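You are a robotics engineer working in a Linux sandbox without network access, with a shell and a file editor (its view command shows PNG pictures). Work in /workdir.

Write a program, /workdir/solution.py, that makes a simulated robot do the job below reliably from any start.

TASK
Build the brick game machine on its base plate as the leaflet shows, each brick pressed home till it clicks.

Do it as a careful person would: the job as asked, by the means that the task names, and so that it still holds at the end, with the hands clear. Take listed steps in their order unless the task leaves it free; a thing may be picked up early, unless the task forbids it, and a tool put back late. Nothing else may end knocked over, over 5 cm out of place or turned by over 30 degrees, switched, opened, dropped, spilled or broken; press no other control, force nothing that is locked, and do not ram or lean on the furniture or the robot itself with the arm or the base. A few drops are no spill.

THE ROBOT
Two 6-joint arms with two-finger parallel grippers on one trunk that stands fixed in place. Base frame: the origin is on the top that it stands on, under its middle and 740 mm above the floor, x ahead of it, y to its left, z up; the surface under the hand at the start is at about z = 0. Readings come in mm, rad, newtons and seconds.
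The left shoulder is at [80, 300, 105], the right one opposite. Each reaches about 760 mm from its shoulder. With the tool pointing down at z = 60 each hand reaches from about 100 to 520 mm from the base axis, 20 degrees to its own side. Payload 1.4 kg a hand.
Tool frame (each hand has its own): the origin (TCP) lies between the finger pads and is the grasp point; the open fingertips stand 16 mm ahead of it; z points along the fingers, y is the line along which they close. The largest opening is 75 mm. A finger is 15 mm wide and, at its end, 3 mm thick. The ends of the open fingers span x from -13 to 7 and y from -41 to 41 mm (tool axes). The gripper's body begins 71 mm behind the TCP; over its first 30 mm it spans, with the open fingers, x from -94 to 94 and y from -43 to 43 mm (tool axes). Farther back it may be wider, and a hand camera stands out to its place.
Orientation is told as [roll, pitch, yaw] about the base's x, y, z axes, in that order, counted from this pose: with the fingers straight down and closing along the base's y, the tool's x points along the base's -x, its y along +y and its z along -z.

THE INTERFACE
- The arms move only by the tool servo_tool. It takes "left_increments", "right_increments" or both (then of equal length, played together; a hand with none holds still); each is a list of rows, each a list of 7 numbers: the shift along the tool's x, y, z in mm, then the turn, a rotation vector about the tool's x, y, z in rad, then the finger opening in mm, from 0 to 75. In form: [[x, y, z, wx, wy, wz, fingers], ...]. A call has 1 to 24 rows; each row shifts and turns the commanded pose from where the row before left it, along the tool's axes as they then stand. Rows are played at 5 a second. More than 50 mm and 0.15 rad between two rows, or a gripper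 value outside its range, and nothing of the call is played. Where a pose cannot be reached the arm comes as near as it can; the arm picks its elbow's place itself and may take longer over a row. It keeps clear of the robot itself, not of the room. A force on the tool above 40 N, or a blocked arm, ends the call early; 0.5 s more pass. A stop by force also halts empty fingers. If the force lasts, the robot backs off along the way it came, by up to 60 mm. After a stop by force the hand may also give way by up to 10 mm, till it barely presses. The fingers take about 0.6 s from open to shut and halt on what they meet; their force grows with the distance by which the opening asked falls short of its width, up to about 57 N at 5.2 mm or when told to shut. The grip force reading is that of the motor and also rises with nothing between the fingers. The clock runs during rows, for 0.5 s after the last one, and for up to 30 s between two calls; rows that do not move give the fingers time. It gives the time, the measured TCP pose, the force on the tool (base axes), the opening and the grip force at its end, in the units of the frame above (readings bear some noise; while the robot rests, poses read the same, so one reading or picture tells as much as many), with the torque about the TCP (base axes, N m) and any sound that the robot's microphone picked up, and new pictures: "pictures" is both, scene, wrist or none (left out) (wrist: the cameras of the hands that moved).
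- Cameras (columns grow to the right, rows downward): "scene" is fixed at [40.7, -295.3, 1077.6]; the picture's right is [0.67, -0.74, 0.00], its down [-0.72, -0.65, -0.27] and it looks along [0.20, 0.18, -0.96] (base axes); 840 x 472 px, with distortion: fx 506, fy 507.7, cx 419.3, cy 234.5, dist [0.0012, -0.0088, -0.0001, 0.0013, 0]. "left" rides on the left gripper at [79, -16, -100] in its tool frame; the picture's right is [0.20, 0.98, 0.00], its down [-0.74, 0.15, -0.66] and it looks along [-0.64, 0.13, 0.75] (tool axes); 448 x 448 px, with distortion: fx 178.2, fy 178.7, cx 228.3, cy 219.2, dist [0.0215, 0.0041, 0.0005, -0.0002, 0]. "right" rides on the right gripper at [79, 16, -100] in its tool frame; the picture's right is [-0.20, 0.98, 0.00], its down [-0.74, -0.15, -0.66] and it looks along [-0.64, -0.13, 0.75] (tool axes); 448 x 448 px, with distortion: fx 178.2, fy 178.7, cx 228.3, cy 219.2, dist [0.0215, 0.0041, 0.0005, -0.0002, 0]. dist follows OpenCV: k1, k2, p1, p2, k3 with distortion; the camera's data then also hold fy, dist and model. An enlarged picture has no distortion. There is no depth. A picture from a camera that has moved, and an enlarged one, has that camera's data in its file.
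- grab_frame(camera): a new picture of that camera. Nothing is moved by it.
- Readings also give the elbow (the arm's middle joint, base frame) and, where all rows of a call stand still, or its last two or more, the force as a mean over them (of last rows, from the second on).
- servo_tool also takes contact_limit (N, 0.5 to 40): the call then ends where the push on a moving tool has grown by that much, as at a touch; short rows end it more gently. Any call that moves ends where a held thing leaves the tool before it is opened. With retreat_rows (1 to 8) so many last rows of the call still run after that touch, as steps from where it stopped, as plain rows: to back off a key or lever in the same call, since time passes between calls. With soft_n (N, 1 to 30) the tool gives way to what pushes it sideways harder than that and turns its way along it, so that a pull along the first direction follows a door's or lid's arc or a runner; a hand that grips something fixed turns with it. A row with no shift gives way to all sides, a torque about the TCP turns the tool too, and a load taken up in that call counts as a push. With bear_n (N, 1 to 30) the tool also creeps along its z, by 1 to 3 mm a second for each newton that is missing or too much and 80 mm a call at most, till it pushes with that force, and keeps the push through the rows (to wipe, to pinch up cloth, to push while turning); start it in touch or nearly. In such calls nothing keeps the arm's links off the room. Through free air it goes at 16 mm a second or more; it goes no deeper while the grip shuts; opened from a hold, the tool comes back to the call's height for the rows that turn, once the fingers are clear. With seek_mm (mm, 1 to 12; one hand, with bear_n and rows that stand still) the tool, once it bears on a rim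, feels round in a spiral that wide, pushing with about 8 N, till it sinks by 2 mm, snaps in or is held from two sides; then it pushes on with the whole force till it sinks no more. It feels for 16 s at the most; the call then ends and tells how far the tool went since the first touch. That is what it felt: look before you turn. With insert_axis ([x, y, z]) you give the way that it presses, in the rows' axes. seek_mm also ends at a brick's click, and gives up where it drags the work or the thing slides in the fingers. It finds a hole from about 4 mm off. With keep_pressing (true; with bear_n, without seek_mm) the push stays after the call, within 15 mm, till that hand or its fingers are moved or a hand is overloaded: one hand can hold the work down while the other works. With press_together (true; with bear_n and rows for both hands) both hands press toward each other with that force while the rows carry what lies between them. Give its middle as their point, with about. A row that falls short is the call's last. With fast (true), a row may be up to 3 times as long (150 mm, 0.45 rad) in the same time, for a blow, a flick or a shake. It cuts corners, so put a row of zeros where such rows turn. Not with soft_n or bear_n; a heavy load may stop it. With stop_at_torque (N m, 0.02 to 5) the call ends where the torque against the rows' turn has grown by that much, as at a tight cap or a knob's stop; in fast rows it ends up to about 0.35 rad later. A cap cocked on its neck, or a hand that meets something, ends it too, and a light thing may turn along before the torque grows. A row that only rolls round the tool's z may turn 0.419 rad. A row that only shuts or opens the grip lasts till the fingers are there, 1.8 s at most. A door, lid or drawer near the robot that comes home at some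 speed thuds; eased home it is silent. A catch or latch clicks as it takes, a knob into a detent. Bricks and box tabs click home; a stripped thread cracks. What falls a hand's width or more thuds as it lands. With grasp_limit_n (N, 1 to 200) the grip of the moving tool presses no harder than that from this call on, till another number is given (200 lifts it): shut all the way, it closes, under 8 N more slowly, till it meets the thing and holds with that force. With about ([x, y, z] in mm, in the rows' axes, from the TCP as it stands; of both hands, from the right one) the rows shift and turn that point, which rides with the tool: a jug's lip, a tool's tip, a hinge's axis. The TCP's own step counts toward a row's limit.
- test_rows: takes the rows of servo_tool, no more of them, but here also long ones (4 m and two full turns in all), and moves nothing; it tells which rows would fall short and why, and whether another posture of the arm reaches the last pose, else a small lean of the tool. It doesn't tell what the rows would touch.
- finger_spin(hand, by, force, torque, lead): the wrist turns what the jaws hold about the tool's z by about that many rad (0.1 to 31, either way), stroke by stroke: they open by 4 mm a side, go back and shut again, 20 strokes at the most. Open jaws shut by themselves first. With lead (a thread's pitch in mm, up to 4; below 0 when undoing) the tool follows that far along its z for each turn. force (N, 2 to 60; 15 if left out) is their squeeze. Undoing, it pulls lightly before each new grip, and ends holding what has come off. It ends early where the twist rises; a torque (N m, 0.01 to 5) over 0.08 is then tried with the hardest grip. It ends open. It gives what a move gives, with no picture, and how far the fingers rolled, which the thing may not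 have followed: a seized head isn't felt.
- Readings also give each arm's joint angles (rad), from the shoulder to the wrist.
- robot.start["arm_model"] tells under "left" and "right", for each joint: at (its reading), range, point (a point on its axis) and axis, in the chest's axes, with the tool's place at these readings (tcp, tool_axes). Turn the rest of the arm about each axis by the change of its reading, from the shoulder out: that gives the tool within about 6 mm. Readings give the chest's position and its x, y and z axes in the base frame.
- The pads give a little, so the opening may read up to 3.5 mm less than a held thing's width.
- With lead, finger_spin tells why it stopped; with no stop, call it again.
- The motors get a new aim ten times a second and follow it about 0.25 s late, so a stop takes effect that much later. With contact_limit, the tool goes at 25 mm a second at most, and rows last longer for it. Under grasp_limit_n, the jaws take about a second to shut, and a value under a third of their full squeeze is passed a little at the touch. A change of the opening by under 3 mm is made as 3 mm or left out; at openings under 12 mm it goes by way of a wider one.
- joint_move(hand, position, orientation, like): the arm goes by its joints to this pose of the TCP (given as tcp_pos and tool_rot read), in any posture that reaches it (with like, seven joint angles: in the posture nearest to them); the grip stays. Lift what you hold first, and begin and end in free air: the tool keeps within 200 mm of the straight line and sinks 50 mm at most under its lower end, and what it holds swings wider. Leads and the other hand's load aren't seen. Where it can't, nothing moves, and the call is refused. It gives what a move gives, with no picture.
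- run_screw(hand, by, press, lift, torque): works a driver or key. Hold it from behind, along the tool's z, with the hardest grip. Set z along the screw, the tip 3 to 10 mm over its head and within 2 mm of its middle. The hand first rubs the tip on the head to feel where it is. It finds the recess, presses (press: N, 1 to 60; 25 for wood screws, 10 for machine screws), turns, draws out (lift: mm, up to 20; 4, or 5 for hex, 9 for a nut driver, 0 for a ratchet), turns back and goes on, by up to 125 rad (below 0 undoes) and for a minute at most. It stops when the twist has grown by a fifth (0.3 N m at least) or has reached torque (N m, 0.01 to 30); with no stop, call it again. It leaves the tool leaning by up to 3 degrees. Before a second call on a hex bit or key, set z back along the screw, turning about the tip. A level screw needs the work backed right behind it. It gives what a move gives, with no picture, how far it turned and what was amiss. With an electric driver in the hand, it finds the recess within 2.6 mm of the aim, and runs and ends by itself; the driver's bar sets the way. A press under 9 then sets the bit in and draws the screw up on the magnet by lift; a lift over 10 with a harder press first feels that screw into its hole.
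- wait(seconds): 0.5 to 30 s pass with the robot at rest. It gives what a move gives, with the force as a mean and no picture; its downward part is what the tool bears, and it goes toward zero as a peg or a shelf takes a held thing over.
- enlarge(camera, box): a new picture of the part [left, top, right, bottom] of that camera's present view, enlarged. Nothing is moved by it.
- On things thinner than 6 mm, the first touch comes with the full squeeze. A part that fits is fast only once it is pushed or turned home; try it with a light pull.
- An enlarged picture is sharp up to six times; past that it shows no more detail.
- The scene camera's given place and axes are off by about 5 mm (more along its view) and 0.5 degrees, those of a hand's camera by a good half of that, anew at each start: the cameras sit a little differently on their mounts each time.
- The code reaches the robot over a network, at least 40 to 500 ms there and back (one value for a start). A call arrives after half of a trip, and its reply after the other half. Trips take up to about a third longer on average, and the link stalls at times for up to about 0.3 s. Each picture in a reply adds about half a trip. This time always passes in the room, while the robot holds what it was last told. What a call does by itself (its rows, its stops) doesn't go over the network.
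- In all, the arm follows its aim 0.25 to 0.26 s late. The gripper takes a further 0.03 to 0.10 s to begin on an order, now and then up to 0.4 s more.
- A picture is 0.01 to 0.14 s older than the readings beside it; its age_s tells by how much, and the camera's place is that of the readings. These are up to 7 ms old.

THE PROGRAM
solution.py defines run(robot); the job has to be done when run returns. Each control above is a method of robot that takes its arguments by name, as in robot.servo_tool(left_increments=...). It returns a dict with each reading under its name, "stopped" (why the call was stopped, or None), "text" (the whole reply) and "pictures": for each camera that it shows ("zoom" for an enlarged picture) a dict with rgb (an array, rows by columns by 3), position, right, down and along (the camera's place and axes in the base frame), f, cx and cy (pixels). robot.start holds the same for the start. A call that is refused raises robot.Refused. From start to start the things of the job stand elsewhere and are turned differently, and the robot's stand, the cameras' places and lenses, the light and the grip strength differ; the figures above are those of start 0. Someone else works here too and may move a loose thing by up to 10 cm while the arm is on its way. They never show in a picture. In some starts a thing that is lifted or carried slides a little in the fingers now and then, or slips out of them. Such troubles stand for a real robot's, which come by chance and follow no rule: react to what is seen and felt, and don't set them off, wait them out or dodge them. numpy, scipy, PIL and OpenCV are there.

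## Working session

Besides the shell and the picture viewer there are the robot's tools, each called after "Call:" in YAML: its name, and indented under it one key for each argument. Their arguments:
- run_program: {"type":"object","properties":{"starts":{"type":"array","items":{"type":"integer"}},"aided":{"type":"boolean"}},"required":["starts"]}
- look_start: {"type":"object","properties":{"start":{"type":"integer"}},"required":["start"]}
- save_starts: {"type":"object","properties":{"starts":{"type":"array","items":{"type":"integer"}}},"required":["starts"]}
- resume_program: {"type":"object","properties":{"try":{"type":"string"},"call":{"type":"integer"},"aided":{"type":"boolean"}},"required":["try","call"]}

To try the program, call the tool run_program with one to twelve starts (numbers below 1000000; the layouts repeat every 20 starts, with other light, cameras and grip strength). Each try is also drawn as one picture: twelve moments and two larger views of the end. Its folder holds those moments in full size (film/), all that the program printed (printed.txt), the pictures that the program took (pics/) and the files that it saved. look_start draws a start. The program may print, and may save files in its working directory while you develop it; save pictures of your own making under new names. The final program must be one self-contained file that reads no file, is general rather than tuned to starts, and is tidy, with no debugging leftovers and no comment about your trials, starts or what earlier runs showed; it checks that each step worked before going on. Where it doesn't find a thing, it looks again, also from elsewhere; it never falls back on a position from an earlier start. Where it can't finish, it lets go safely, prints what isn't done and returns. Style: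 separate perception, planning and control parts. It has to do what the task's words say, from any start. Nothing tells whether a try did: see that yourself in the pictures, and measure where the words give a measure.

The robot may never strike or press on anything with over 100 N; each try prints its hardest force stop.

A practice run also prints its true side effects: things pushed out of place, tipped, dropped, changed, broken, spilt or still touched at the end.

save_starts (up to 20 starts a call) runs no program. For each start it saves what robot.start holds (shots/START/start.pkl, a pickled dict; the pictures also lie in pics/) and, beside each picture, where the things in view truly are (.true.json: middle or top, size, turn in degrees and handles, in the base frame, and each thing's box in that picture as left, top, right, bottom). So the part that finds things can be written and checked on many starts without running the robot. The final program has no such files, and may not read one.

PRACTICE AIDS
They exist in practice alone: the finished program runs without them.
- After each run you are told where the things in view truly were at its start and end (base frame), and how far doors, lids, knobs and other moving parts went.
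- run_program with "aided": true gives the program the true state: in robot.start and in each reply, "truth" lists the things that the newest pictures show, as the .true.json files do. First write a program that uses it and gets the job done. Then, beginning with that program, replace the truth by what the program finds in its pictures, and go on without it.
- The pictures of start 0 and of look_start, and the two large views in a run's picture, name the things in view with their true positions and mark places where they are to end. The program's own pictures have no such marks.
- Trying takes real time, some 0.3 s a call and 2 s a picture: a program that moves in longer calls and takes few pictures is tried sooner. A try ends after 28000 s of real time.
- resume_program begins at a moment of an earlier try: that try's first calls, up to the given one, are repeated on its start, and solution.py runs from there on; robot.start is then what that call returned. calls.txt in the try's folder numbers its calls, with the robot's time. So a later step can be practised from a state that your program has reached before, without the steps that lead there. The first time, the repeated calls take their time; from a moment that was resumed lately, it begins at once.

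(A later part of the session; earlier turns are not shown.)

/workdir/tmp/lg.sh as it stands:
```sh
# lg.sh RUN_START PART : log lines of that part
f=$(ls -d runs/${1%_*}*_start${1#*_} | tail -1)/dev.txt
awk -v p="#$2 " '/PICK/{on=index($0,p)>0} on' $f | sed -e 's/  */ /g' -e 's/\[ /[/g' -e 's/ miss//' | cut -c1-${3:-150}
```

```bash
cd /workdir && for r in "031_223 16" "037_304 11" "046_600 2"; do echo "== $r"; sh tmp/lg.sh $r 130 | grep -v found | awk '{print}' | head -60; done
```

```text
== 031_223 16
[1569 c1049 v318] PICK #16 purple 1x4 brick [189. 149. 13.] y72 t1 s0.80 left cost 4.2 facing 3 pitch -0.45 studs False skew 0.00 
[1583 c1058 v320] grasp err [0.18 0.4 -0.16 0.02 -0.36 0.34] pulses 0 s0.68
[1589 c1062 v321] held 62.5 0.57 [0.06 -0.17 -0.25 0.26 0.34 0.11]
[1593 c1064 v322] appro 24.0 [-7.99 -5.81 28.68 0.63 0.19 -1.52] 0.63 0.63 F [-5.3 6.3 -4.4] W [374. -1.7 111. ] [0. -0.3] d0.0
[1600 c1069 v323] land 0 [0.63 -8.47 5.4 -6.07 0.7 -1.13] 0.61 0.69 F [6.2 -8.3 5.6] W [370.1 -4.2 110.9] [-0.3 -1.2] d-0.2
[1602 c1071 v324] land 0 [-0.3 -0.24 10.23 6.54 -0.05 0.77] 0.52 0.66 F [-4. 6.2 -4.2] W [370.8 -3.9 110.7] [-0.1 -0.4] d-0.4
[1604 c1074 v326] obser 0 [-4.13 -3.09 9.89 0.95 0.8 -1.37] 0.56 0.60 F [-0.8 -0.1 0.2] W [360. 4.3 110.5] [-0.2 -0.3] d-0.5
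[1604 c1074 v326] land 0 [-4.13 -3.09 9.89 0.95 0.8 -1.37] 0.56 0.60 F [-0.8 -0.1 0.2] W [360. 4.3 110.5] [-0.2 -0.3] d-0.5
[1607 c1076 v327] land 0 [0.03 0.65 7.11 -1.11 0.54 -0.92] 0.52 0.67 F [0.1 1. -1.9] W [359.2 4.4 110.4] [-0.3 -1.1] d-0.6
[1609 c1078 v328] land 0 [0.12 -0.33 9.8 -1.16 0.38 -0.29] 0.53 0.66 F [-2.3 2.4 -1.6] W [359.6 4.1 110.4] [-0.2 -1. ] d-0.4
[1611 c1080 v329] land 0 [0.62 0.41 7.4 -1.22 0.17 -0.77] 0.51 0.66 F [-2.3 3.4 -3.5] W [359.7 5.1 110.9] [-0.2 -0.9] d-0.6
[1617 c1084 v330] land 0 [0.42 -1.12 5.7 -6.32 -0.01 -0.82] 0.59 0.65 F [-5. 5.7 -1.3] W [359.7 5.1 110.3] [-0.2 -0.9] d0.2
[1619 c1086 v331] push 3.5 [0.32 -1.69 5.99 -8.12 0.06 -0.74] 0.58 0.66 F [-2.2 1.3 3. ] W [359.6 5.4 110.1] [-0.3 -0.9] d0.5
[1621 c1088 v332] push 9.0 [0.35 -1.58 5.9 -7.74 0.07 -0.67] 0.56 0.65 F [-0.9 -0.3 8.2] W [359. 5. 109.3] [-0.3 -1.1] d0.0
[1623 c1090 v333] push 12.0 [0.21 -1.76 5.98 -8.23 0.24 -0.96] 0.58 0.67 F [-1.9 1.8 10.2] W [358. 4.6 108.7] [-0.3 -1.3] d0.5
[1626 c1092 v334] push 15.0 [0.18 -1.88 5.96 -8.32 0.26 -0.97] 0.59 0.65 F [-2.2 2.7 13.3] W [357.6 4.8 107.9] [-0.4 -1.4] d0.7
[1631 c1096 v335] land 0 [0.51 -3.2 9.29 -7.91 0.83 -1.28] 0.53 0.65 F [4.1 -4.1 0. ] W [359.4 4.7 110.6] [-0.2 -0.9] d-1.9
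[1633 c1098 v336] land 0 [2.79 -6.13 8.38 -1.23 0.5 0.84] 0.56 0.70 F [-1.5 2.8 -2.3] W [356. 2.7 111. ] [-0.2 -0.4] d-1.5
[1635 c1100 v337] land 0 [0.46 -2.65 7.92 -0.81 -0.02 -2.22] 0.52 0.68 F [-1.5 1.2 -0.2] W [353.7 5.7 110.9] [-0.1 -0.5] d-1.3
[1637 c1102 v338] land 0 [-0.2 -2.88 7.65 -0.78 0.19 -1.8 ] 0.56 0.70 F [-2. 2.5 -2.3] W [351. 6.5 110.8] [-0.3 -0.5] d-1.0
[1639 c1104 v339] land 0 [-0.6 -2.8 7.26 -0.15 0.1 -1.63] 0.59 0.71 F [-1.1 3. -2. ] W [348.6 7.5 111. ] [-0.1 -0.5] d-0.8
[1641 c1106 v340] land 0 [-1.03 -2.72 6.88 0.51 0.21 -1.66] 0.56 0.70 F [-0.2 0.7 0. ] W [345.9 8.8 110.8] [-0.3 -0.4] d-1.2
[1643 c1108 v341] land 0 [-0.87 -2.85 5.78 -0.8 -0.15 -1.6 ] 0.58 0.69 F [-0.8 1.6 -0.6] W [342.3 10.5 110.7] [-0.2 -0.6] d-0.7
[1645 c1110 v342] land 0 [-2.76 -2.94 8.86 -0.92 0.77 -1.84] 0.54 0.70 F [-1. 1.3 -1.3] W [340.5 11.9 110.9] [-0.2 -0.5] d-1.0
[1647 c1112 v343] land 0 [-2.43 -2.53 8.35 0.83 0.56 -1.81] 0.54 0.72 F [-1.3 1.2 -0.6] W [338. 13.9 110.8] [-0.3 -0.4] d-1.4
[1650 c1114 v344] land 0 [0.16 -2.73 5.96 -0.73 -0.54 -1.69] 0.54 0.71 F [-3.2 5. -3.8] W [333.7 14.4 110.8] [-0.2 -0.7] d-0.5
[1652 c1116 v345] land 0 [-0.16 -3.01 5.91 -1.09 -0.36 -1.61] 0.54 0.70 F [0.8 -0.1 -0.6] W [330.8 14.9 111.1] [-0.3 -0.5] d-0.4
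[1654 c1118 v346] land 0 [-0.32 -2.87 5.49 0.01 -0.33 -1.67] 0.51 0.71 F [-3.8 2.7 -1.6] W [328. 15.7 111.2] [-0.2 -0.5] d-0.7
[1660 c1123 v347] land 0 [-1.5 -3.25 4.42 0.28 -0.49 -1.3 ] 0.56 0.73 F [-5.6 6.8 -1.4] W [325.2 16.1 111. ] [-0.2 -0.5] d-0.4
[1664 c1126 v348] land 0 [-1.18 -3.08 7.72 0.26 -0.4 -0.97] 0.50 0.72 F [3.4 -4.6 0.7] W [324.7 15.9 111.6] [-0.2 -0.5] d0.2
[1666 c1128 v349] land 0 [-0.72 -2.81 12.93 -0.17 1.47 -1.08] 0.52 0.77 F [-1.6 3.5 -2.5] W [319.1 16.4 110.5] [-0.5 -0.6] d-1.0
[1668 c1130 v350] land 0 [-0.59 -3.27 4.23 -0.04 0.01 -0.75] 0.54 0.72 F [-1.4 2.4 -1.9] W [316.6 15.3 111.7] [-0.2 -0.5] d-0.4
[1671 c1132 v351] land 0 [-1.34 -3. 6.41 -0.08 0.27 -1.09] 0.55 0.75 F [-3.5 5.6 -4. ] W [312.8 14.7 111.2] [-0.3 -0.5] d-0.4
[1673 c1134 v352] land 0 [-1.05 -2.98 6.28 0.21 0.01 -1.33] 0.54 0.76 F [-2.4 4.4 -2.6] W [309.4 15. 111.5] [-0.2 -0.5] d-0.8
[1675 c1136 v353] land 0 [-1.81 -2.91 7.35 0.36 0.59 -1.38] 0.53 0.75 F [-1.6 2.4 -2.1] W [306. 14.8 111.3] [-0.3 -0.5] d-0.7
[1677 c1138 v354] land 0 [-1.79 -2.93 7.44 -0.23 0.28 -1.6 ] 0.56 0.74 F [-2.2 3. -2.2] W [302.9 14.8 111.1] [-0.3 -0.7] d-0.9
[1679 c1140 v355] land 0 [-1.92 -2.91 7.28 0.08 0.28 -1.77] 0.55 0.74 F [0.2 -0.6 0.6] W [300.4 15.1 111.4] [-0.2 -0.7] d-1.1
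[1681 c1142 v356] land 0 [-1.73 -2.97 7.34 -0.06 -0.04 -1.85] 0.53 0.74 F [-2.7 5. -4.2] W [296.2 16.2 111.1] [-0.4 -0.7] d-0.8
[1683 c1144 v357] land 0 [-2.2 -3.08 7.57 -0.03 0.35 -1.54] 0.53 0.74 F [-0.2 0.5 -0.8] W [293.2 16.1 111.6] [-0.1 -0.7] d-0.9
[1685 c1146 v358] land 0 [-2.26 -2.92 7.56 0.19 0.12 -1.76] 0.52 0.76 F [-0.8 1.5 -1.3] W [290. 16.6 111.6] [-0.2 -0.8] d-0.6
[1687 c1148 v359] land 0 [0.3 -2.95 7.41 -0.06 0.27 -1.69] 0.54 0.73 F [-1.9 2.9 -1.9] W [287.2 17.1 111.6] [-0.3 -0.8] d-0.8
[1691 c1151 v360] land 0 [-0.27 -3.24 3.44 0.22 -0.53 -1.51] 0.58 0.74 F [-4.3 7. -2.7] W [283.2 16.7 111.5] [-0.3 -0.7] d-0.8
[1696 c1155 v361] land 0 [0.3 -2.82 8.15 0.27 0.36 -1.78] 0.55 0.74 F [2.9 -4.6 -1. ] W [284.5 16.4 111. ] [-0.2 -0.6] d-1.1
[1698 c1157 v362] land 0 [0.17 -2.93 8.31 -0.04 0.36 -1.76] 0.51 0.76 F [-1.6 2.7 -2.4] W [280.6 15.5 111.5] [-0.2 -0.7] d-0.4
[1700 c1159 v363] land 0 [-1.78 -2.95 8.4 -0.21 0.77 -1.5 ] 0.51 0.74 F [-0.7 1.5 -0.6] W [278. 15.1 111.3] [-0.4 -0.6] d-0.2
[1702 c1161 v364] land 0 [-4.34 -2.91 8.24 0.21 1.26 -1.31] 0.52 0.74 F [-0.4 2.5 -2.5] W [274.5 14.4 111.5] [-0.5 -0.5] d-0.7
[1704 c1163 v365] land 0 [-6.06 -2.9 6.39 1.27 0.48 -1.29] 0.52 0.74 F [-0.6 0.2 -1.6] W [270.2 14.2 112.3] [0.5 0.5] d-0.7
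[1706 c1165 v366] land 0 [-5.65 -2.94 6.78 1.2 -0.24 -1.17] 0.52 0.73 F [-0.5 1.2 -1.1] W [265.2 13.9 113.8] [1.8 1.7] d-0.6
[1708 c1167 v367] land 0 [-1.72 -0.24 6.69 10.49 -1.03 -0.8 ] 0.52 0.71 F [-1. 2.7 -1.8] W [261.4 14.2 114.5] [2.8 2.8] d-2.3
[1711 c1169 v368] land 0 [-12.71 -0.69 7.45 2.92 0.71 0.29] 0.50 0.63 F [0. 4. -1.8] W [253.6 13.8 115.6] [5. 5.1] d-1.5
[1713 c1171 v369] land 0 [-5.55 -0.65 8.67 1.33 0.95 0.41] 0.50 0.65 F [-1.7 2.4 -1.3] W [252.1 13.6 115.6] [5.5 5.7] d-1.5
[1715 c1173 v370] land 0 [-5.59 -0.76 8.63 0.98 0.84 0.11] 0.52 0.62 F [-0.1 1.7 -1.8] W [252.1 14. 115.5] [5.5 6. ] d-1.5
[1717 c1175 v371] land 0 [0.95 -0.68 5.93 -0.11 0.96 0.54] 0.50 0.66 F [0.2 0.8 -1.7] W [253.5 13.1 115.4] [5. 5.] d-1.7
[1719 c1177 v372] land 0 [-4.48 -0.57 10.47 0.7 1.55 -0.11] 0.54 0.63 F [0.2 -0.2 0.2] W [252.6 13.6 115.2] [5.3 5.5] d-1.4
[1726 c1182 v373] land 0 [-4.54 -0.52 3.58 0.69 -0.2 0.06] 0.50 0.61 F [-1. 4.8 3. ] W [251.5 12.9 115.1] [5.7 6. ] d-1.6
[1730 c1185 v374] land 0 [-4.48 -0.69 5.68 0.87 0.27 0.28] 0.52 0.58 F [0.8 -2.6 -2.5] W [252.3 13.6 116.2] [5.6 6.2] d-1.5
[1732 c1187 v375] land 0 [-1.09 -0.62 12.22 0.66 1.28 -0.08] 0.52 0.67 F [-0.3 1.6 -0.5] W [251.8 12.4 115.2] [5.5 5.6] d-1.4
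[1737 c1191 v376] land 0 [-1.65 -0.63 3.43 0.17 0.88 -2.2 ] 0.51 0.63 F [-1.3 7.4 1.5] W [251.1 12.6 115.2] [5.4 5.5] d-3.2
[1740 c1193 v377] push 3.5 [-1.8 -0.65 3.46 0.08 1.22 -3.03] 0.50 0.64 F [-0.9 3.6 3.8] W [251.1 12.5 115.2] [5.4 5.5] d-3.1
[1742 c1195 v378] push 9.0 [-1.68 -0.69 3.52 -0.07 0.96 -2.53] 0.50 0.65 F [-0.7 3.5 7.7] W [250.1 12. 114.8] [5.2 5.2] d-2.3
== 037_304 11
[1060 c839 v254] PICK #11 black 2x4 plate [414. -455. 15.] y127 t1 s0.87 right own 198 cost 3.3 facing 3 pitch -0.30 studs False s
[1076 c855 v257] grasp err [-0.87 0.85 0.29 -0.19 0.31 0.03] pulses 4 s0.76
[1080 c859 v258] held 62.6 0.75 [-0.06 1.08 0.26 -0.43 0.15 0.12]
[1083 c861 v259] appro 0 [3.96 2.35 24.13 1.64 -0.22 1.02] 0.70 0.72 F [-4.3 -2.6 -3.1] W [327.8 -167.3 72.8] [-0.3 0.3] d0.0
[1092 c870 v260] land 0 [-0.7 3.96 7.87 -0.25 0.21 -0.38] 0.68 0.70 F [-1.5 -0.9 0.6] W [327.3 -168.2 72.7] [-0.2 -0. ] d0.2
[1093 c872 v261] land 0 [-0.13 0.91 8.1 -1.1 0.21 -0.07] 0.70 0.71 F [0.1 -0.8 -0.5] W [327.5 -167.6 73. ] [-0.3 0.1] d0.1
[1094 c874 v262] land 0 [0.14 -0.13 8.22 -1.49 0.19 -0.13] 0.71 0.71 F [-2. 0.6 -1.6] W [327.7 -168. 73. ] [-0.4 0.1] d0.1
[1096 c876 v263] land 0 [0.01 0.32 3.74 -0.06 0.23 0.01] 0.69 0.70 F [-3.7 -1.5 2.5] W [327.2 -167.9 72.7] [-0.3 -0.1] d0.0
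[1098 c878 v264] push 3.5 [0.05 0.3 3.74 -0.18 0.3 -0.03] 0.70 0.71 F [-3.6 -1.5 4.3] W [327.5 -168.1 72.8] [-0.2 -0. ] d0.0
[1100 c880 v265] push 9.0 [0.07 0.29 3.73 -0.11 0.25 -0.01] 0.70 0.70 F [-2.3 -0.6 9.6] W [327.4 -168.3 72.6] [-0.2 -0.1] d0.0
[1101 c882 v266] push 12.0 [0.1 0.26 3.79 0.11 0.29 -0.01] 0.71 0.70 F [-5.4 -2.4 13.3] W [327.5 -168.6 72.8] [-0. -0.2] d-0.0
[1103 c884 v267] push 15.0 [0.11 0.21 3.77 0.1 0.32 -0.04] 0.71 0.71 F [-6. -2.7 14.8] W [327.6 -169. 72.6] [-0. -0.2] d0.0
[1106 c886 v267] offset [0. -0.3] after [0.19 0.65]
[1106 c887 v268] land 0 [0.37 -0.1 10.21 -1.38 -0.13 0.11] 0.69 0.71 F [3.3 1.6 0.8] W [327.2 -167.4 72.1] [-0.3 0.1] d0.5
[1107 c889 v269] land 0 [0.66 -1.93 8.24 -1.4 0.07 -0.01] 0.72 0.71 F [0.1 0.1 1.1] W [327.6 -168. 72.9] [-0.3 0.1] d0.7
[1108 c891 v270] land 0 [0.05 -0.41 8.07 -1.03 0.19 0.15] 0.70 0.71 F [-0.4 -0.3 -0.5] W [327.9 -166.7 73.1] [-0.4 0.3] d0.6
[1110 c893 v271] land 0 [-0.02 -0.1 3.44 0.17 0.4 -0.02] 0.70 0.71 F [-3.4 -1.8 1.2] W [328. -166.8 72.9] [-0.3 0.2] d0.6
[1111 c895 v272] push 3.5 [-0.04 -0.1 3.26 0.2 0.34 0.05] 0.70 0.71 F [-4. -1.8 4.2] W [328.1 -166.9 73. ] [-0.3 0.2] d0.6
[1113 c897 v273] push 9.0 [-0.02 -0.09 3.05 0.23 0.48 -0.12] 0.70 0.70 F [-3.6 -2.1 9.7] W [327.9 -167.3 72.8] [-0.2 0.1] d0.6
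[1115 c899 v274] push 12.0 [-0.01 -0.12 2.94 0.3 0.49 -0.1 ] 0.71 0.71 F [-4.8 -2.7 13.4] W [327.8 -167.1 72.7] [-0.1 0.1] d0.5
[1117 c901 v275] push 15.0 [0.06 -0.1 2.78 0.32 0.45 -0.08] 0.70 0.71 F [-2.6 -1.2 16.2] W [327.9 -167.5 72.5] [-0.1 0. ] d0.6
[1118 c903 v276] push 18.0 [0.06 -0.11 2.7 0.35 0.53 -0.1 ] 0.70 0.71 F [-3.3 -1.3 18.1] W [328.2 -168.3 71.5] [0. -0.2] d0.6
[1120 c905 v277] push 21.0 [0.09 -0.11 2.62 0.43 0.39 -0. ] 0.71 0.70 F [-4. -1.2 19.1] W [327.7 -168.3 70.1] [0.1 -0.5] d0.5
[1122 c907 v278] push 24.0 [0.07 -0.09 2.55 0.42 0.46 -0.06] 0.70 0.71 F [-4. -2.5 23.7] W [328.1 -168.5 70. ] [0.1 -0.6] d0.6
[1124 c909 v279] push 27 [0.07 -0.08 2.47 0.45 0.45 -0.03] 0.71 0.71 F [-4.7 -1. 26.8] W [327.1 -168.7 69.2] [0.3 -0.8] d0.6
[1126 c911 v279] offset [0. -0.3] after [0.4 1.77]
[1126 c912 v280] land 0 [0.38 1.78 4.06 -0.95 1.06 -0.07] 0.69 0.71 F [4.7 0.7 -2. ] W [328.3 -167.1 76.7] [-1.2 -0.1] d3.1
[1128 c914 v281] land 0 [0.42 1.78 4. -1.66 1.24 -0.07] 0.69 0.71 F [-2.6 -1.1 -0.7] W [329.5 -169.2 83.9] [-2.1 0.4] d3.1
[1131 c919 v283] obser 0 [0.38 1.63 4.24 0.39 0.84 0.03] 0.71 0.71 F [-6.7 -1.6 5.3] W [329.1 -170.2 73.9] [-1.1 0. ] d3.1
[1131 c919 v283] land 0 [0.38 1.63 4.24 0.39 0.84 0.03] 0.71 0.71 F [-6.7 -1.6 5.3] W [329.1 -170.2 73.9] [-1.1 0. ] d3.1
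[1134 c921 v284] push 3.5 [0.38 1.69 4.26 0.42 0.87 0.05] 0.69 0.69 F [-4.3 0.1 4.5] W [329.5 -170.6 73.8] [-1.1 0. ] d3.0
[1136 c923 v285] push 9.0 [0.39 1.74 4.21 0.44 0.73 0.02] 0.69 0.70 F [-3.6 -0.4 9.9] W [329.6 -170.9 73.4] [-0.9 -0.1] d3.0
[1137 c925 v286] push 12.0 [0.38 1.77 4.17 0.53 0.52 -0.06] 0.70 0.70 F [-4.1 0. 11.5] W [329.6 -170.7 73.4] [-0.5 -0.1] d2.9
[1139 c927 v287] push 15.0 [0.37 1.76 4.16 0.53 0.39 0.02] 0.70 0.70 F [-3.6 0.5 15.3] W [329.7 -171.1 73.1] [-0.4 -0.1] d3.0
[1141 c929 v288] push 18.0 [0.28 1.63 3.53 0.46 -0.07 -0.01] 0.72 0.70 F [-2.6 -0.9 17.5] W [329.4 -170.7 72.6] [0.2 -0.1] d3.0
[1143 c931 v289] push 21.0 [0.29 1.75 3.08 0.53 -0.18 0.12] 0.71 0.70 F [-3.4 -1.2 19.5] W [329.4 -170.8 70. ] [0.4 -0.8] d3.0
[1145 c933 v290] push 24.0 [0.26 1.74 2.88 0.57 -0.12 0.08] 0.70 0.70 F [-4.2 -1.1 23.9] W [329.2 -170.9 70. ] [0.4 -0.9] d3.0
[1146 c934 v290] HEARD click | ['push', 'press']
[1146 c935 v291] push 27 [0.28 1.77 1.83 0.83 -0.04 0.1 ] 0.70 0.71 F [-4.8 0. 26.6] W [328.5 -171.4 69.1] [0.5 -1.1] d3.0
[1152 c940 v291] SEATED black 2x4 plate
[1152 c940 v291] PRINT Step 7: the black 2x4 plate is on
== 046_600 2
[298 c144 v57] PICK #2 purple 2x4 brick [368. 138. 21.] y147 t0 s0.94 right own 110 cost 5.0 facing 3 pitch -0.45 studs False skew
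[316 c158 v60] grasp err [-0.11 -0.38 -0.32 0.55 -0.4 0.05] pulses 6 s0.78
[321 c162 v61] held 62.8 0.73 [0.08 0.14 -0.33 0.34 -0.41 0.17]
[326 c164 v62] appro 0 [2.61 8.78 27.56 1.9 -1.05 1.1 ] 0.68 0.76 F [4.5 2.7 2.2] W [289.5 -234.6 15. ] [0.2 -0.1] d0.0
[334 c171 v63] land 0 [-1.43 4.93 5.61 0.59 -0.14 -0.32] 0.75 0.68 F [-4.1 -0.1 0.8] W [290.1 -234.8 15.9] [0.1 0.1] d0.0
[336 c173 v64] land 0 [0.75 0.08 6.55 -0.29 -0.67 -0.18] 0.71 0.65 F [0.5 1.3 -0.2] W [290.4 -235.6 15.5] [0.3 0.1] d-0.0
[338 c175 v65] land 0 [-0.82 -0.07 6.8 -0.55 -0.23 0.09] 0.72 0.65 F [-0.4 -0.1 -0.3] W [290.9 -234.3 15.4] [0.2 0.2] d0.0
[339 c177 v66] land 0 [0.26 -0.08 6.9 -0.65 0.18 0.09] 0.70 0.65 F [1.5 0.8 -0.3] W [291.2 -234.7 15.5] [0.1 0.2] d0.2
[341 c179 v67] land 0 [0.06 0.28 3.77 0.01 0.35 -0.11] 0.73 0.69 F [-3.8 -0.2 1.5] W [290.4 -234.7 15.3] [0.1 0. ] d0.1
[344 c181 v68] push 3.5 [0.02 0.25 3.55 0.06 0.27 -0.02] 0.72 0.69 F [-4.9 0.2 4.3] W [289.8 -234.8 14.7] [0. -0.1] d0.2
[347 c183 v69] push 17.0 [0.03 0.3 3.16 0.29 0.29 -0.02] 0.73 0.67 F [-2.6 -1.6 14.5] W [285.8 -234.4 11.3] [-0.2 -1.2] d0.1
[348 c184 v69] SHORT ["right hand out of reach, approached as far as the arm can: row 2 (row 2: the arm would meet the robot's bod
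[350 c186 v70] push 22.0 [0.03 0.2 2.99 0.16 0.34 -0.12] 0.73 0.68 F [-2.1 -1.6 3.8] W [289.8 -233.8 15.1] [-0. -0.1] d0.2
[352 c187 v70] SHORT ["right hand out of reach, approached as far as the arm can: row 3 (row 3: the arm would meet the robot's bod
[352 c189 v71] push 27.0 [0. 0.2 3.01 0.22 0.34 -0.08] 0.72 0.69 F [-3.7 -0.4 4.4] W [290. -234.1 15.1] [0. -0.] d0.2
[355 c190 v71] SHORT ["right hand out of reach, approached as far as the arm can: row 4 (row 4: the arm would meet the robot's bod
[356 c192 v72] push 32.0 [0.02 0.19 2.97 0.24 0.34 -0.12] 0.73 0.68 F [-3. -0.4 3.6] W [289.8 -233.7 15. ] [-0. -0.1] d0.1
[358 c193 v72] SHORT ["right hand out of reach, approached as far as the arm can: row 4 (row 4: the arm would meet the robot's bod
[359 c195 v73] push 34.0 [0. 0.19 2.96 0.28 0.32 -0.08] 0.72 0.68 F [-2.3 -2.1 4.3] W [289.7 -233.6 15. ] [0. -0.1] d0.1
[362 c197 v73] offset [0. 0.] after [0.33 2.14]
[362 c198 v74] land 0 [0.34 1.96 4.05 0.16 0.42 -0.2 ] 0.73 0.71 F [4.5 -0.2 -1.6] W [292.1 -234. 20.2] [-0. 1.1] d2.3
[364 c200 v75] land 0 [0.35 1.99 4.04 -0.03 0.41 -0.18] 0.73 0.73 F [-1.6 -1.1 0.2] W [295.4 -233. 25.8] [-0.2 2.6] d2.2
[366 c203 v77] obser 0 [0.33 2.1 4.1 0.1 0.19 -0.09] 0.72 0.68 F [-2.9 -1.7 2.3] W [291.4 -234.3 15.2] [0.3 -0. ] d2.4
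[366 c203 v77] land 0 [0.33 2.1 4.1 0.1 0.19 -0.09] 0.72 0.68 F [-2.9 -1.7 2.3] W [291.4 -234.3 15.2] [0.3 -0. ] d2.4
[370 c205 v78] push 3.5 [0.32 2.13 4.1 0.02 0.17 -0.12] 0.72 0.68 F [-4. -2.5 5.1] W [291.3 -234.5 14.9] [0.2 -0.1] d2.4
[373 c207 v79] push 17.0 [0.33 2.14 4.08 0.08 0.09 0.03] 0.72 0.67 F [-1.8 -1.1 17.2] W [287.2 -233.8 11.2] [0. -1.2] d2.3
[375 c208 v79] SHORT ["right hand out of reach, approached as far as the arm can: row 3 (row 3: the arm would meet the robot's bod
[376 c210 v80] push 22.0 [0.34 2.05 3.91 -0.03 0.18 -0.01] 0.70 0.69 F [-3.5 -0.9 4.9] W [291.2 -234. 15. ] [0.2 -0.2] d2.3
[378 c211 v80] SHORT ["right hand out of reach, approached as far as the arm can: row 3 (row 3: the arm would meet the robot's bod
[379 c213 v81] push 27.0 [0.34 2.09 3.91 0.1 0.19 -0.13] 0.73 0.69 F [-2.2 -1.8 3.3] W [291.2 -233.9 15.1] [0.2 -0. ] d2.3
[386 c218 v81] SEATED purple 2x4 brick
[401 c227 v82] tip 4.0 F [-3.7 -0.3 4.8] [0.4 -16.1 28.5]
[403 c228 v82] tip 9.0 F [-3.7 -0.3 11.2] [0.2 -16.5 28. ]
[405 c229 v82] tip 14.0 F [-2.5 0.2 15.5] [0.5 -16.7 27.6]
[407 c230 v82] HEARD click | ['press_with_fingertips', 'press']
[407 c230 v82] tip 19.0 F [-0.7 -0.5 19.3] [0.2 -16.6 24.7]
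[410 c231 v82] tip 24.0 F [-2.8 -1.1 24.2] [-0.2 -17.5 22. ]
[415 c235 v82] FINGERTIP purple 2x4 brick [0. -16. 30.] True
[415 c235 v82] PRINT Step 2: the purple 2x4 brick is on
```

```bash
cd /workdir && cat tmp/listen.py; for r in 064_start1100 065_start1111 066_start1111; do echo == $r; head -c 1200 runs/$r/printed.txt; done; for s in 1102 1111 1115 1119; do echo == $s; grep -v "^Step" runs/063_start$s/printed.txt; done; cat src/33_world.py | sed -n 1,110p
```

```text
def run(robot):
    s = robot.start
    print("start", s.get("heard"), [l[:400] for l in s["text"].split("\n") if not l.startswith(("left_", "right_", "chest"))], s["left_contact_force"], s["right_contact_force"], s["right_joint angles"], s["right_tcp_pos"])
    for _ in range(5):
        r = robot.wait(seconds=0.5)
        print(r["t"], r.get("heard"))
== 064_start1100
start None ['t: 316.6', "right hand out of reach, approached as far as the arm can: row 1 (row 1: the arm would meet the robot's body; short by 6.0 mm and 0.017 rad)", "right joints allow a turn about the tool's z of: [2.094, 0.0]"] [1.0, -2.1, 3.5] [1.3, -0.5, 16.4] [0.318, -0.354, 0.0, 2.478, 0.548, 1.658, 0.105] [289.4, -235.0, 41.2]
317.6 None
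318.7 None
319.8 None
320.8 None
321.9 None
== 065_start1111
start None ['t: 701.6', "right joints allow a turn about the tool's z of: [2.967, -1.222]"] [-0.8, -0.1, -4.0] [-0.1, -0.6, 2.2] [0.766, 0.246, 0.0, 1.73, 0.998, 1.447, -0.768] [313.6, -69.3, 75.3]
702.9 None
704.2 None
705.6 None
706.9 None
708.2 None
== 066_start1111
start None ['t: 705.7', "right joints allow a turn about the tool's z of: [2.967, -1.222]"] [-0.8, 0.0, -4.0] [1.0, 0.6, 6.2] [0.768, 0.248, 0.0, 1.73, 0.998, 1.447, -0.768] [313.3, -69.0, 74.4]
707.1 None
708.4 None
709.7 None
711.0 None
712.4 None
== 1102
Setback: a part of the model has come loose
Not confirmed: 1 of the parts gave no click, even when pressed again
== 1111
Setback: the purple 1x4 brick does not lie as it was seen before
Setback: a part of the model has come loose
Not confirmed: 1 of the parts gave no click, even when pressed again
== 1115
Setback: the base plate was moved while it was measured
Setback: the white 1x2 plate was lost from sight
Setback: a part of the model has come loose
Not confirmed: 1 of the parts gave no click, even when pressed again
== 1119
Setback: the purple 2x4 brick does not lie as it was seen before


# =============================================================================
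# What is known of the table
# =============================================================================

def block(frame, low, high):
    """A box as its middle's pose and its half sizes."""
    low, high = np.array(low, float), np.array(high, float)
    return frame @ shift((low + high) / 2), (high - low) / 2


def solids(blocks):
    return [Solid(box(-half, half)).moved(frame) for frame, half in blocks]


@dataclass
class Rest:
    """A way to lie on a level top."""
    frame: np.ndarray  # with the thing's centre at the origin
    height: float      # of the centre
    headings: list     # turns about the vertical in which it looks different
    rarity: float


class Shape:
    """Joined parts: a single piece, or the model as far as it is built."""

    def __init__(self, parts):
        self.parts, self.kind = parts, parts[0].kind
        self.outline = Outline.of_parts(parts)
        self.extremes = np.concatenate([apply(part.frame, part.kind.extremes) for part in parts])
        self.extremes = self.extremes[ConvexHull(self.extremes).vertices]
        self.centre = (self.extremes.min(0) + self.extremes.max(0)) / 2
        self.screens = [Solid(part.kind.extremes).moved(part.frame) for part in parts[-8:]]
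        self.blocks, self.lumps = [], []
        stud = np.r_[ring(10) * STUD_RADIUS, ring(10) * STUD_RADIUS + STUD_HEIGHT * Z]
        for part in parts:
            corners, studs, radius = part.kind.solid.corners, part.kind.studs, STUD_RADIUS * (X + Y)
            self.blocks += [block(part.frame, corners.min(0), corners.max(0)),
                            block(part.frame, studs.min(0) - radius, studs.max(0) + radius + STUD_HEIGHT * Z)]
            self.lumps += [apply(part.frame, lump) for lump in (corners, *(studs[:, None] + stud))]
        self.rests = [self._rest(ORIGIN, self.kind.symmetry if len(parts) == 1 else 1, 0)]
        if self.kind not in (BASE_PLATE, RED_ROUND):
            self.rests.append(self._rest(np.pi * X, self.kind.symmetry, 0.12))
        self.all_rests = list(self.rests)
        if self.kind.height == BRICK_HEIGHT:
            sides = [self._rest(np.pi / 2 * side, 1, 0.04) for side in (X, Y, -X, -Y, 1.5 * X)]
            self.rests += sides[:{1: 5, 2: 2}.get(self.kind.symmetry, 1)]
            self.all_rests += sides[:4]

    def plus(self, part):
        return model_shape(tuple(each for each in LEAFLET if each in self.parts or each is part))

    def minus(self, parts):
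        return model_shape(tuple(each for each in self.parts if each not in parts))

    def uncovered(self):
        """The parts on the base plate of which a stud shows."""
        return [part for part in self.parts[1:]
                if norm(apply(part.frame, part.kind.studs)[:, None] - self.outline.studs).min() < 1]

    def _rest(self, tipping, symmetry, rarity):
        frame = turn(tipping) @ shift(-self.centre)
        headings = np.linspace(0, 2 * np.pi / symmetry, {1: 28, 2: 14, 4: 12}.get(symmetry, 1), endpoint=False)
        return Rest(frame, -apply(frame, self.extremes)[:, 2].min(), headings, rarity)


@functools.cache
def piece_shape(kind):
    return Shape((Part(kind, pose()),))


def lookalikes(kind):
    """The shapes of all pieces that have this kind's colour."""
    return [piece_shape(other) for other in KIT if other.colour == kind.colour]


@functools.cache
def model_shape(parts):
    return Shape(parts)


@dataclass(eq=False)
class Thing:
    shape: Shape
    frame: np.ndarray
    score: float = 0.0
    seen_closely: bool = False

    @property
    def kind(self):
        return self.shape.kind

    @property
    def centre(self):
        return apply(self.frame, self.shape.centre)

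    @property
    def extremes(self):
        return apply(self.frame, self.shape.extremes)

    @property
    def footprint(self):
        return cv2.convexHull(np.float32(self.extremes[:, :2]))

    @property
    def blocks(self):
        return [(self.frame @ frame, half) for frame, half in self.shape.blocks]
```

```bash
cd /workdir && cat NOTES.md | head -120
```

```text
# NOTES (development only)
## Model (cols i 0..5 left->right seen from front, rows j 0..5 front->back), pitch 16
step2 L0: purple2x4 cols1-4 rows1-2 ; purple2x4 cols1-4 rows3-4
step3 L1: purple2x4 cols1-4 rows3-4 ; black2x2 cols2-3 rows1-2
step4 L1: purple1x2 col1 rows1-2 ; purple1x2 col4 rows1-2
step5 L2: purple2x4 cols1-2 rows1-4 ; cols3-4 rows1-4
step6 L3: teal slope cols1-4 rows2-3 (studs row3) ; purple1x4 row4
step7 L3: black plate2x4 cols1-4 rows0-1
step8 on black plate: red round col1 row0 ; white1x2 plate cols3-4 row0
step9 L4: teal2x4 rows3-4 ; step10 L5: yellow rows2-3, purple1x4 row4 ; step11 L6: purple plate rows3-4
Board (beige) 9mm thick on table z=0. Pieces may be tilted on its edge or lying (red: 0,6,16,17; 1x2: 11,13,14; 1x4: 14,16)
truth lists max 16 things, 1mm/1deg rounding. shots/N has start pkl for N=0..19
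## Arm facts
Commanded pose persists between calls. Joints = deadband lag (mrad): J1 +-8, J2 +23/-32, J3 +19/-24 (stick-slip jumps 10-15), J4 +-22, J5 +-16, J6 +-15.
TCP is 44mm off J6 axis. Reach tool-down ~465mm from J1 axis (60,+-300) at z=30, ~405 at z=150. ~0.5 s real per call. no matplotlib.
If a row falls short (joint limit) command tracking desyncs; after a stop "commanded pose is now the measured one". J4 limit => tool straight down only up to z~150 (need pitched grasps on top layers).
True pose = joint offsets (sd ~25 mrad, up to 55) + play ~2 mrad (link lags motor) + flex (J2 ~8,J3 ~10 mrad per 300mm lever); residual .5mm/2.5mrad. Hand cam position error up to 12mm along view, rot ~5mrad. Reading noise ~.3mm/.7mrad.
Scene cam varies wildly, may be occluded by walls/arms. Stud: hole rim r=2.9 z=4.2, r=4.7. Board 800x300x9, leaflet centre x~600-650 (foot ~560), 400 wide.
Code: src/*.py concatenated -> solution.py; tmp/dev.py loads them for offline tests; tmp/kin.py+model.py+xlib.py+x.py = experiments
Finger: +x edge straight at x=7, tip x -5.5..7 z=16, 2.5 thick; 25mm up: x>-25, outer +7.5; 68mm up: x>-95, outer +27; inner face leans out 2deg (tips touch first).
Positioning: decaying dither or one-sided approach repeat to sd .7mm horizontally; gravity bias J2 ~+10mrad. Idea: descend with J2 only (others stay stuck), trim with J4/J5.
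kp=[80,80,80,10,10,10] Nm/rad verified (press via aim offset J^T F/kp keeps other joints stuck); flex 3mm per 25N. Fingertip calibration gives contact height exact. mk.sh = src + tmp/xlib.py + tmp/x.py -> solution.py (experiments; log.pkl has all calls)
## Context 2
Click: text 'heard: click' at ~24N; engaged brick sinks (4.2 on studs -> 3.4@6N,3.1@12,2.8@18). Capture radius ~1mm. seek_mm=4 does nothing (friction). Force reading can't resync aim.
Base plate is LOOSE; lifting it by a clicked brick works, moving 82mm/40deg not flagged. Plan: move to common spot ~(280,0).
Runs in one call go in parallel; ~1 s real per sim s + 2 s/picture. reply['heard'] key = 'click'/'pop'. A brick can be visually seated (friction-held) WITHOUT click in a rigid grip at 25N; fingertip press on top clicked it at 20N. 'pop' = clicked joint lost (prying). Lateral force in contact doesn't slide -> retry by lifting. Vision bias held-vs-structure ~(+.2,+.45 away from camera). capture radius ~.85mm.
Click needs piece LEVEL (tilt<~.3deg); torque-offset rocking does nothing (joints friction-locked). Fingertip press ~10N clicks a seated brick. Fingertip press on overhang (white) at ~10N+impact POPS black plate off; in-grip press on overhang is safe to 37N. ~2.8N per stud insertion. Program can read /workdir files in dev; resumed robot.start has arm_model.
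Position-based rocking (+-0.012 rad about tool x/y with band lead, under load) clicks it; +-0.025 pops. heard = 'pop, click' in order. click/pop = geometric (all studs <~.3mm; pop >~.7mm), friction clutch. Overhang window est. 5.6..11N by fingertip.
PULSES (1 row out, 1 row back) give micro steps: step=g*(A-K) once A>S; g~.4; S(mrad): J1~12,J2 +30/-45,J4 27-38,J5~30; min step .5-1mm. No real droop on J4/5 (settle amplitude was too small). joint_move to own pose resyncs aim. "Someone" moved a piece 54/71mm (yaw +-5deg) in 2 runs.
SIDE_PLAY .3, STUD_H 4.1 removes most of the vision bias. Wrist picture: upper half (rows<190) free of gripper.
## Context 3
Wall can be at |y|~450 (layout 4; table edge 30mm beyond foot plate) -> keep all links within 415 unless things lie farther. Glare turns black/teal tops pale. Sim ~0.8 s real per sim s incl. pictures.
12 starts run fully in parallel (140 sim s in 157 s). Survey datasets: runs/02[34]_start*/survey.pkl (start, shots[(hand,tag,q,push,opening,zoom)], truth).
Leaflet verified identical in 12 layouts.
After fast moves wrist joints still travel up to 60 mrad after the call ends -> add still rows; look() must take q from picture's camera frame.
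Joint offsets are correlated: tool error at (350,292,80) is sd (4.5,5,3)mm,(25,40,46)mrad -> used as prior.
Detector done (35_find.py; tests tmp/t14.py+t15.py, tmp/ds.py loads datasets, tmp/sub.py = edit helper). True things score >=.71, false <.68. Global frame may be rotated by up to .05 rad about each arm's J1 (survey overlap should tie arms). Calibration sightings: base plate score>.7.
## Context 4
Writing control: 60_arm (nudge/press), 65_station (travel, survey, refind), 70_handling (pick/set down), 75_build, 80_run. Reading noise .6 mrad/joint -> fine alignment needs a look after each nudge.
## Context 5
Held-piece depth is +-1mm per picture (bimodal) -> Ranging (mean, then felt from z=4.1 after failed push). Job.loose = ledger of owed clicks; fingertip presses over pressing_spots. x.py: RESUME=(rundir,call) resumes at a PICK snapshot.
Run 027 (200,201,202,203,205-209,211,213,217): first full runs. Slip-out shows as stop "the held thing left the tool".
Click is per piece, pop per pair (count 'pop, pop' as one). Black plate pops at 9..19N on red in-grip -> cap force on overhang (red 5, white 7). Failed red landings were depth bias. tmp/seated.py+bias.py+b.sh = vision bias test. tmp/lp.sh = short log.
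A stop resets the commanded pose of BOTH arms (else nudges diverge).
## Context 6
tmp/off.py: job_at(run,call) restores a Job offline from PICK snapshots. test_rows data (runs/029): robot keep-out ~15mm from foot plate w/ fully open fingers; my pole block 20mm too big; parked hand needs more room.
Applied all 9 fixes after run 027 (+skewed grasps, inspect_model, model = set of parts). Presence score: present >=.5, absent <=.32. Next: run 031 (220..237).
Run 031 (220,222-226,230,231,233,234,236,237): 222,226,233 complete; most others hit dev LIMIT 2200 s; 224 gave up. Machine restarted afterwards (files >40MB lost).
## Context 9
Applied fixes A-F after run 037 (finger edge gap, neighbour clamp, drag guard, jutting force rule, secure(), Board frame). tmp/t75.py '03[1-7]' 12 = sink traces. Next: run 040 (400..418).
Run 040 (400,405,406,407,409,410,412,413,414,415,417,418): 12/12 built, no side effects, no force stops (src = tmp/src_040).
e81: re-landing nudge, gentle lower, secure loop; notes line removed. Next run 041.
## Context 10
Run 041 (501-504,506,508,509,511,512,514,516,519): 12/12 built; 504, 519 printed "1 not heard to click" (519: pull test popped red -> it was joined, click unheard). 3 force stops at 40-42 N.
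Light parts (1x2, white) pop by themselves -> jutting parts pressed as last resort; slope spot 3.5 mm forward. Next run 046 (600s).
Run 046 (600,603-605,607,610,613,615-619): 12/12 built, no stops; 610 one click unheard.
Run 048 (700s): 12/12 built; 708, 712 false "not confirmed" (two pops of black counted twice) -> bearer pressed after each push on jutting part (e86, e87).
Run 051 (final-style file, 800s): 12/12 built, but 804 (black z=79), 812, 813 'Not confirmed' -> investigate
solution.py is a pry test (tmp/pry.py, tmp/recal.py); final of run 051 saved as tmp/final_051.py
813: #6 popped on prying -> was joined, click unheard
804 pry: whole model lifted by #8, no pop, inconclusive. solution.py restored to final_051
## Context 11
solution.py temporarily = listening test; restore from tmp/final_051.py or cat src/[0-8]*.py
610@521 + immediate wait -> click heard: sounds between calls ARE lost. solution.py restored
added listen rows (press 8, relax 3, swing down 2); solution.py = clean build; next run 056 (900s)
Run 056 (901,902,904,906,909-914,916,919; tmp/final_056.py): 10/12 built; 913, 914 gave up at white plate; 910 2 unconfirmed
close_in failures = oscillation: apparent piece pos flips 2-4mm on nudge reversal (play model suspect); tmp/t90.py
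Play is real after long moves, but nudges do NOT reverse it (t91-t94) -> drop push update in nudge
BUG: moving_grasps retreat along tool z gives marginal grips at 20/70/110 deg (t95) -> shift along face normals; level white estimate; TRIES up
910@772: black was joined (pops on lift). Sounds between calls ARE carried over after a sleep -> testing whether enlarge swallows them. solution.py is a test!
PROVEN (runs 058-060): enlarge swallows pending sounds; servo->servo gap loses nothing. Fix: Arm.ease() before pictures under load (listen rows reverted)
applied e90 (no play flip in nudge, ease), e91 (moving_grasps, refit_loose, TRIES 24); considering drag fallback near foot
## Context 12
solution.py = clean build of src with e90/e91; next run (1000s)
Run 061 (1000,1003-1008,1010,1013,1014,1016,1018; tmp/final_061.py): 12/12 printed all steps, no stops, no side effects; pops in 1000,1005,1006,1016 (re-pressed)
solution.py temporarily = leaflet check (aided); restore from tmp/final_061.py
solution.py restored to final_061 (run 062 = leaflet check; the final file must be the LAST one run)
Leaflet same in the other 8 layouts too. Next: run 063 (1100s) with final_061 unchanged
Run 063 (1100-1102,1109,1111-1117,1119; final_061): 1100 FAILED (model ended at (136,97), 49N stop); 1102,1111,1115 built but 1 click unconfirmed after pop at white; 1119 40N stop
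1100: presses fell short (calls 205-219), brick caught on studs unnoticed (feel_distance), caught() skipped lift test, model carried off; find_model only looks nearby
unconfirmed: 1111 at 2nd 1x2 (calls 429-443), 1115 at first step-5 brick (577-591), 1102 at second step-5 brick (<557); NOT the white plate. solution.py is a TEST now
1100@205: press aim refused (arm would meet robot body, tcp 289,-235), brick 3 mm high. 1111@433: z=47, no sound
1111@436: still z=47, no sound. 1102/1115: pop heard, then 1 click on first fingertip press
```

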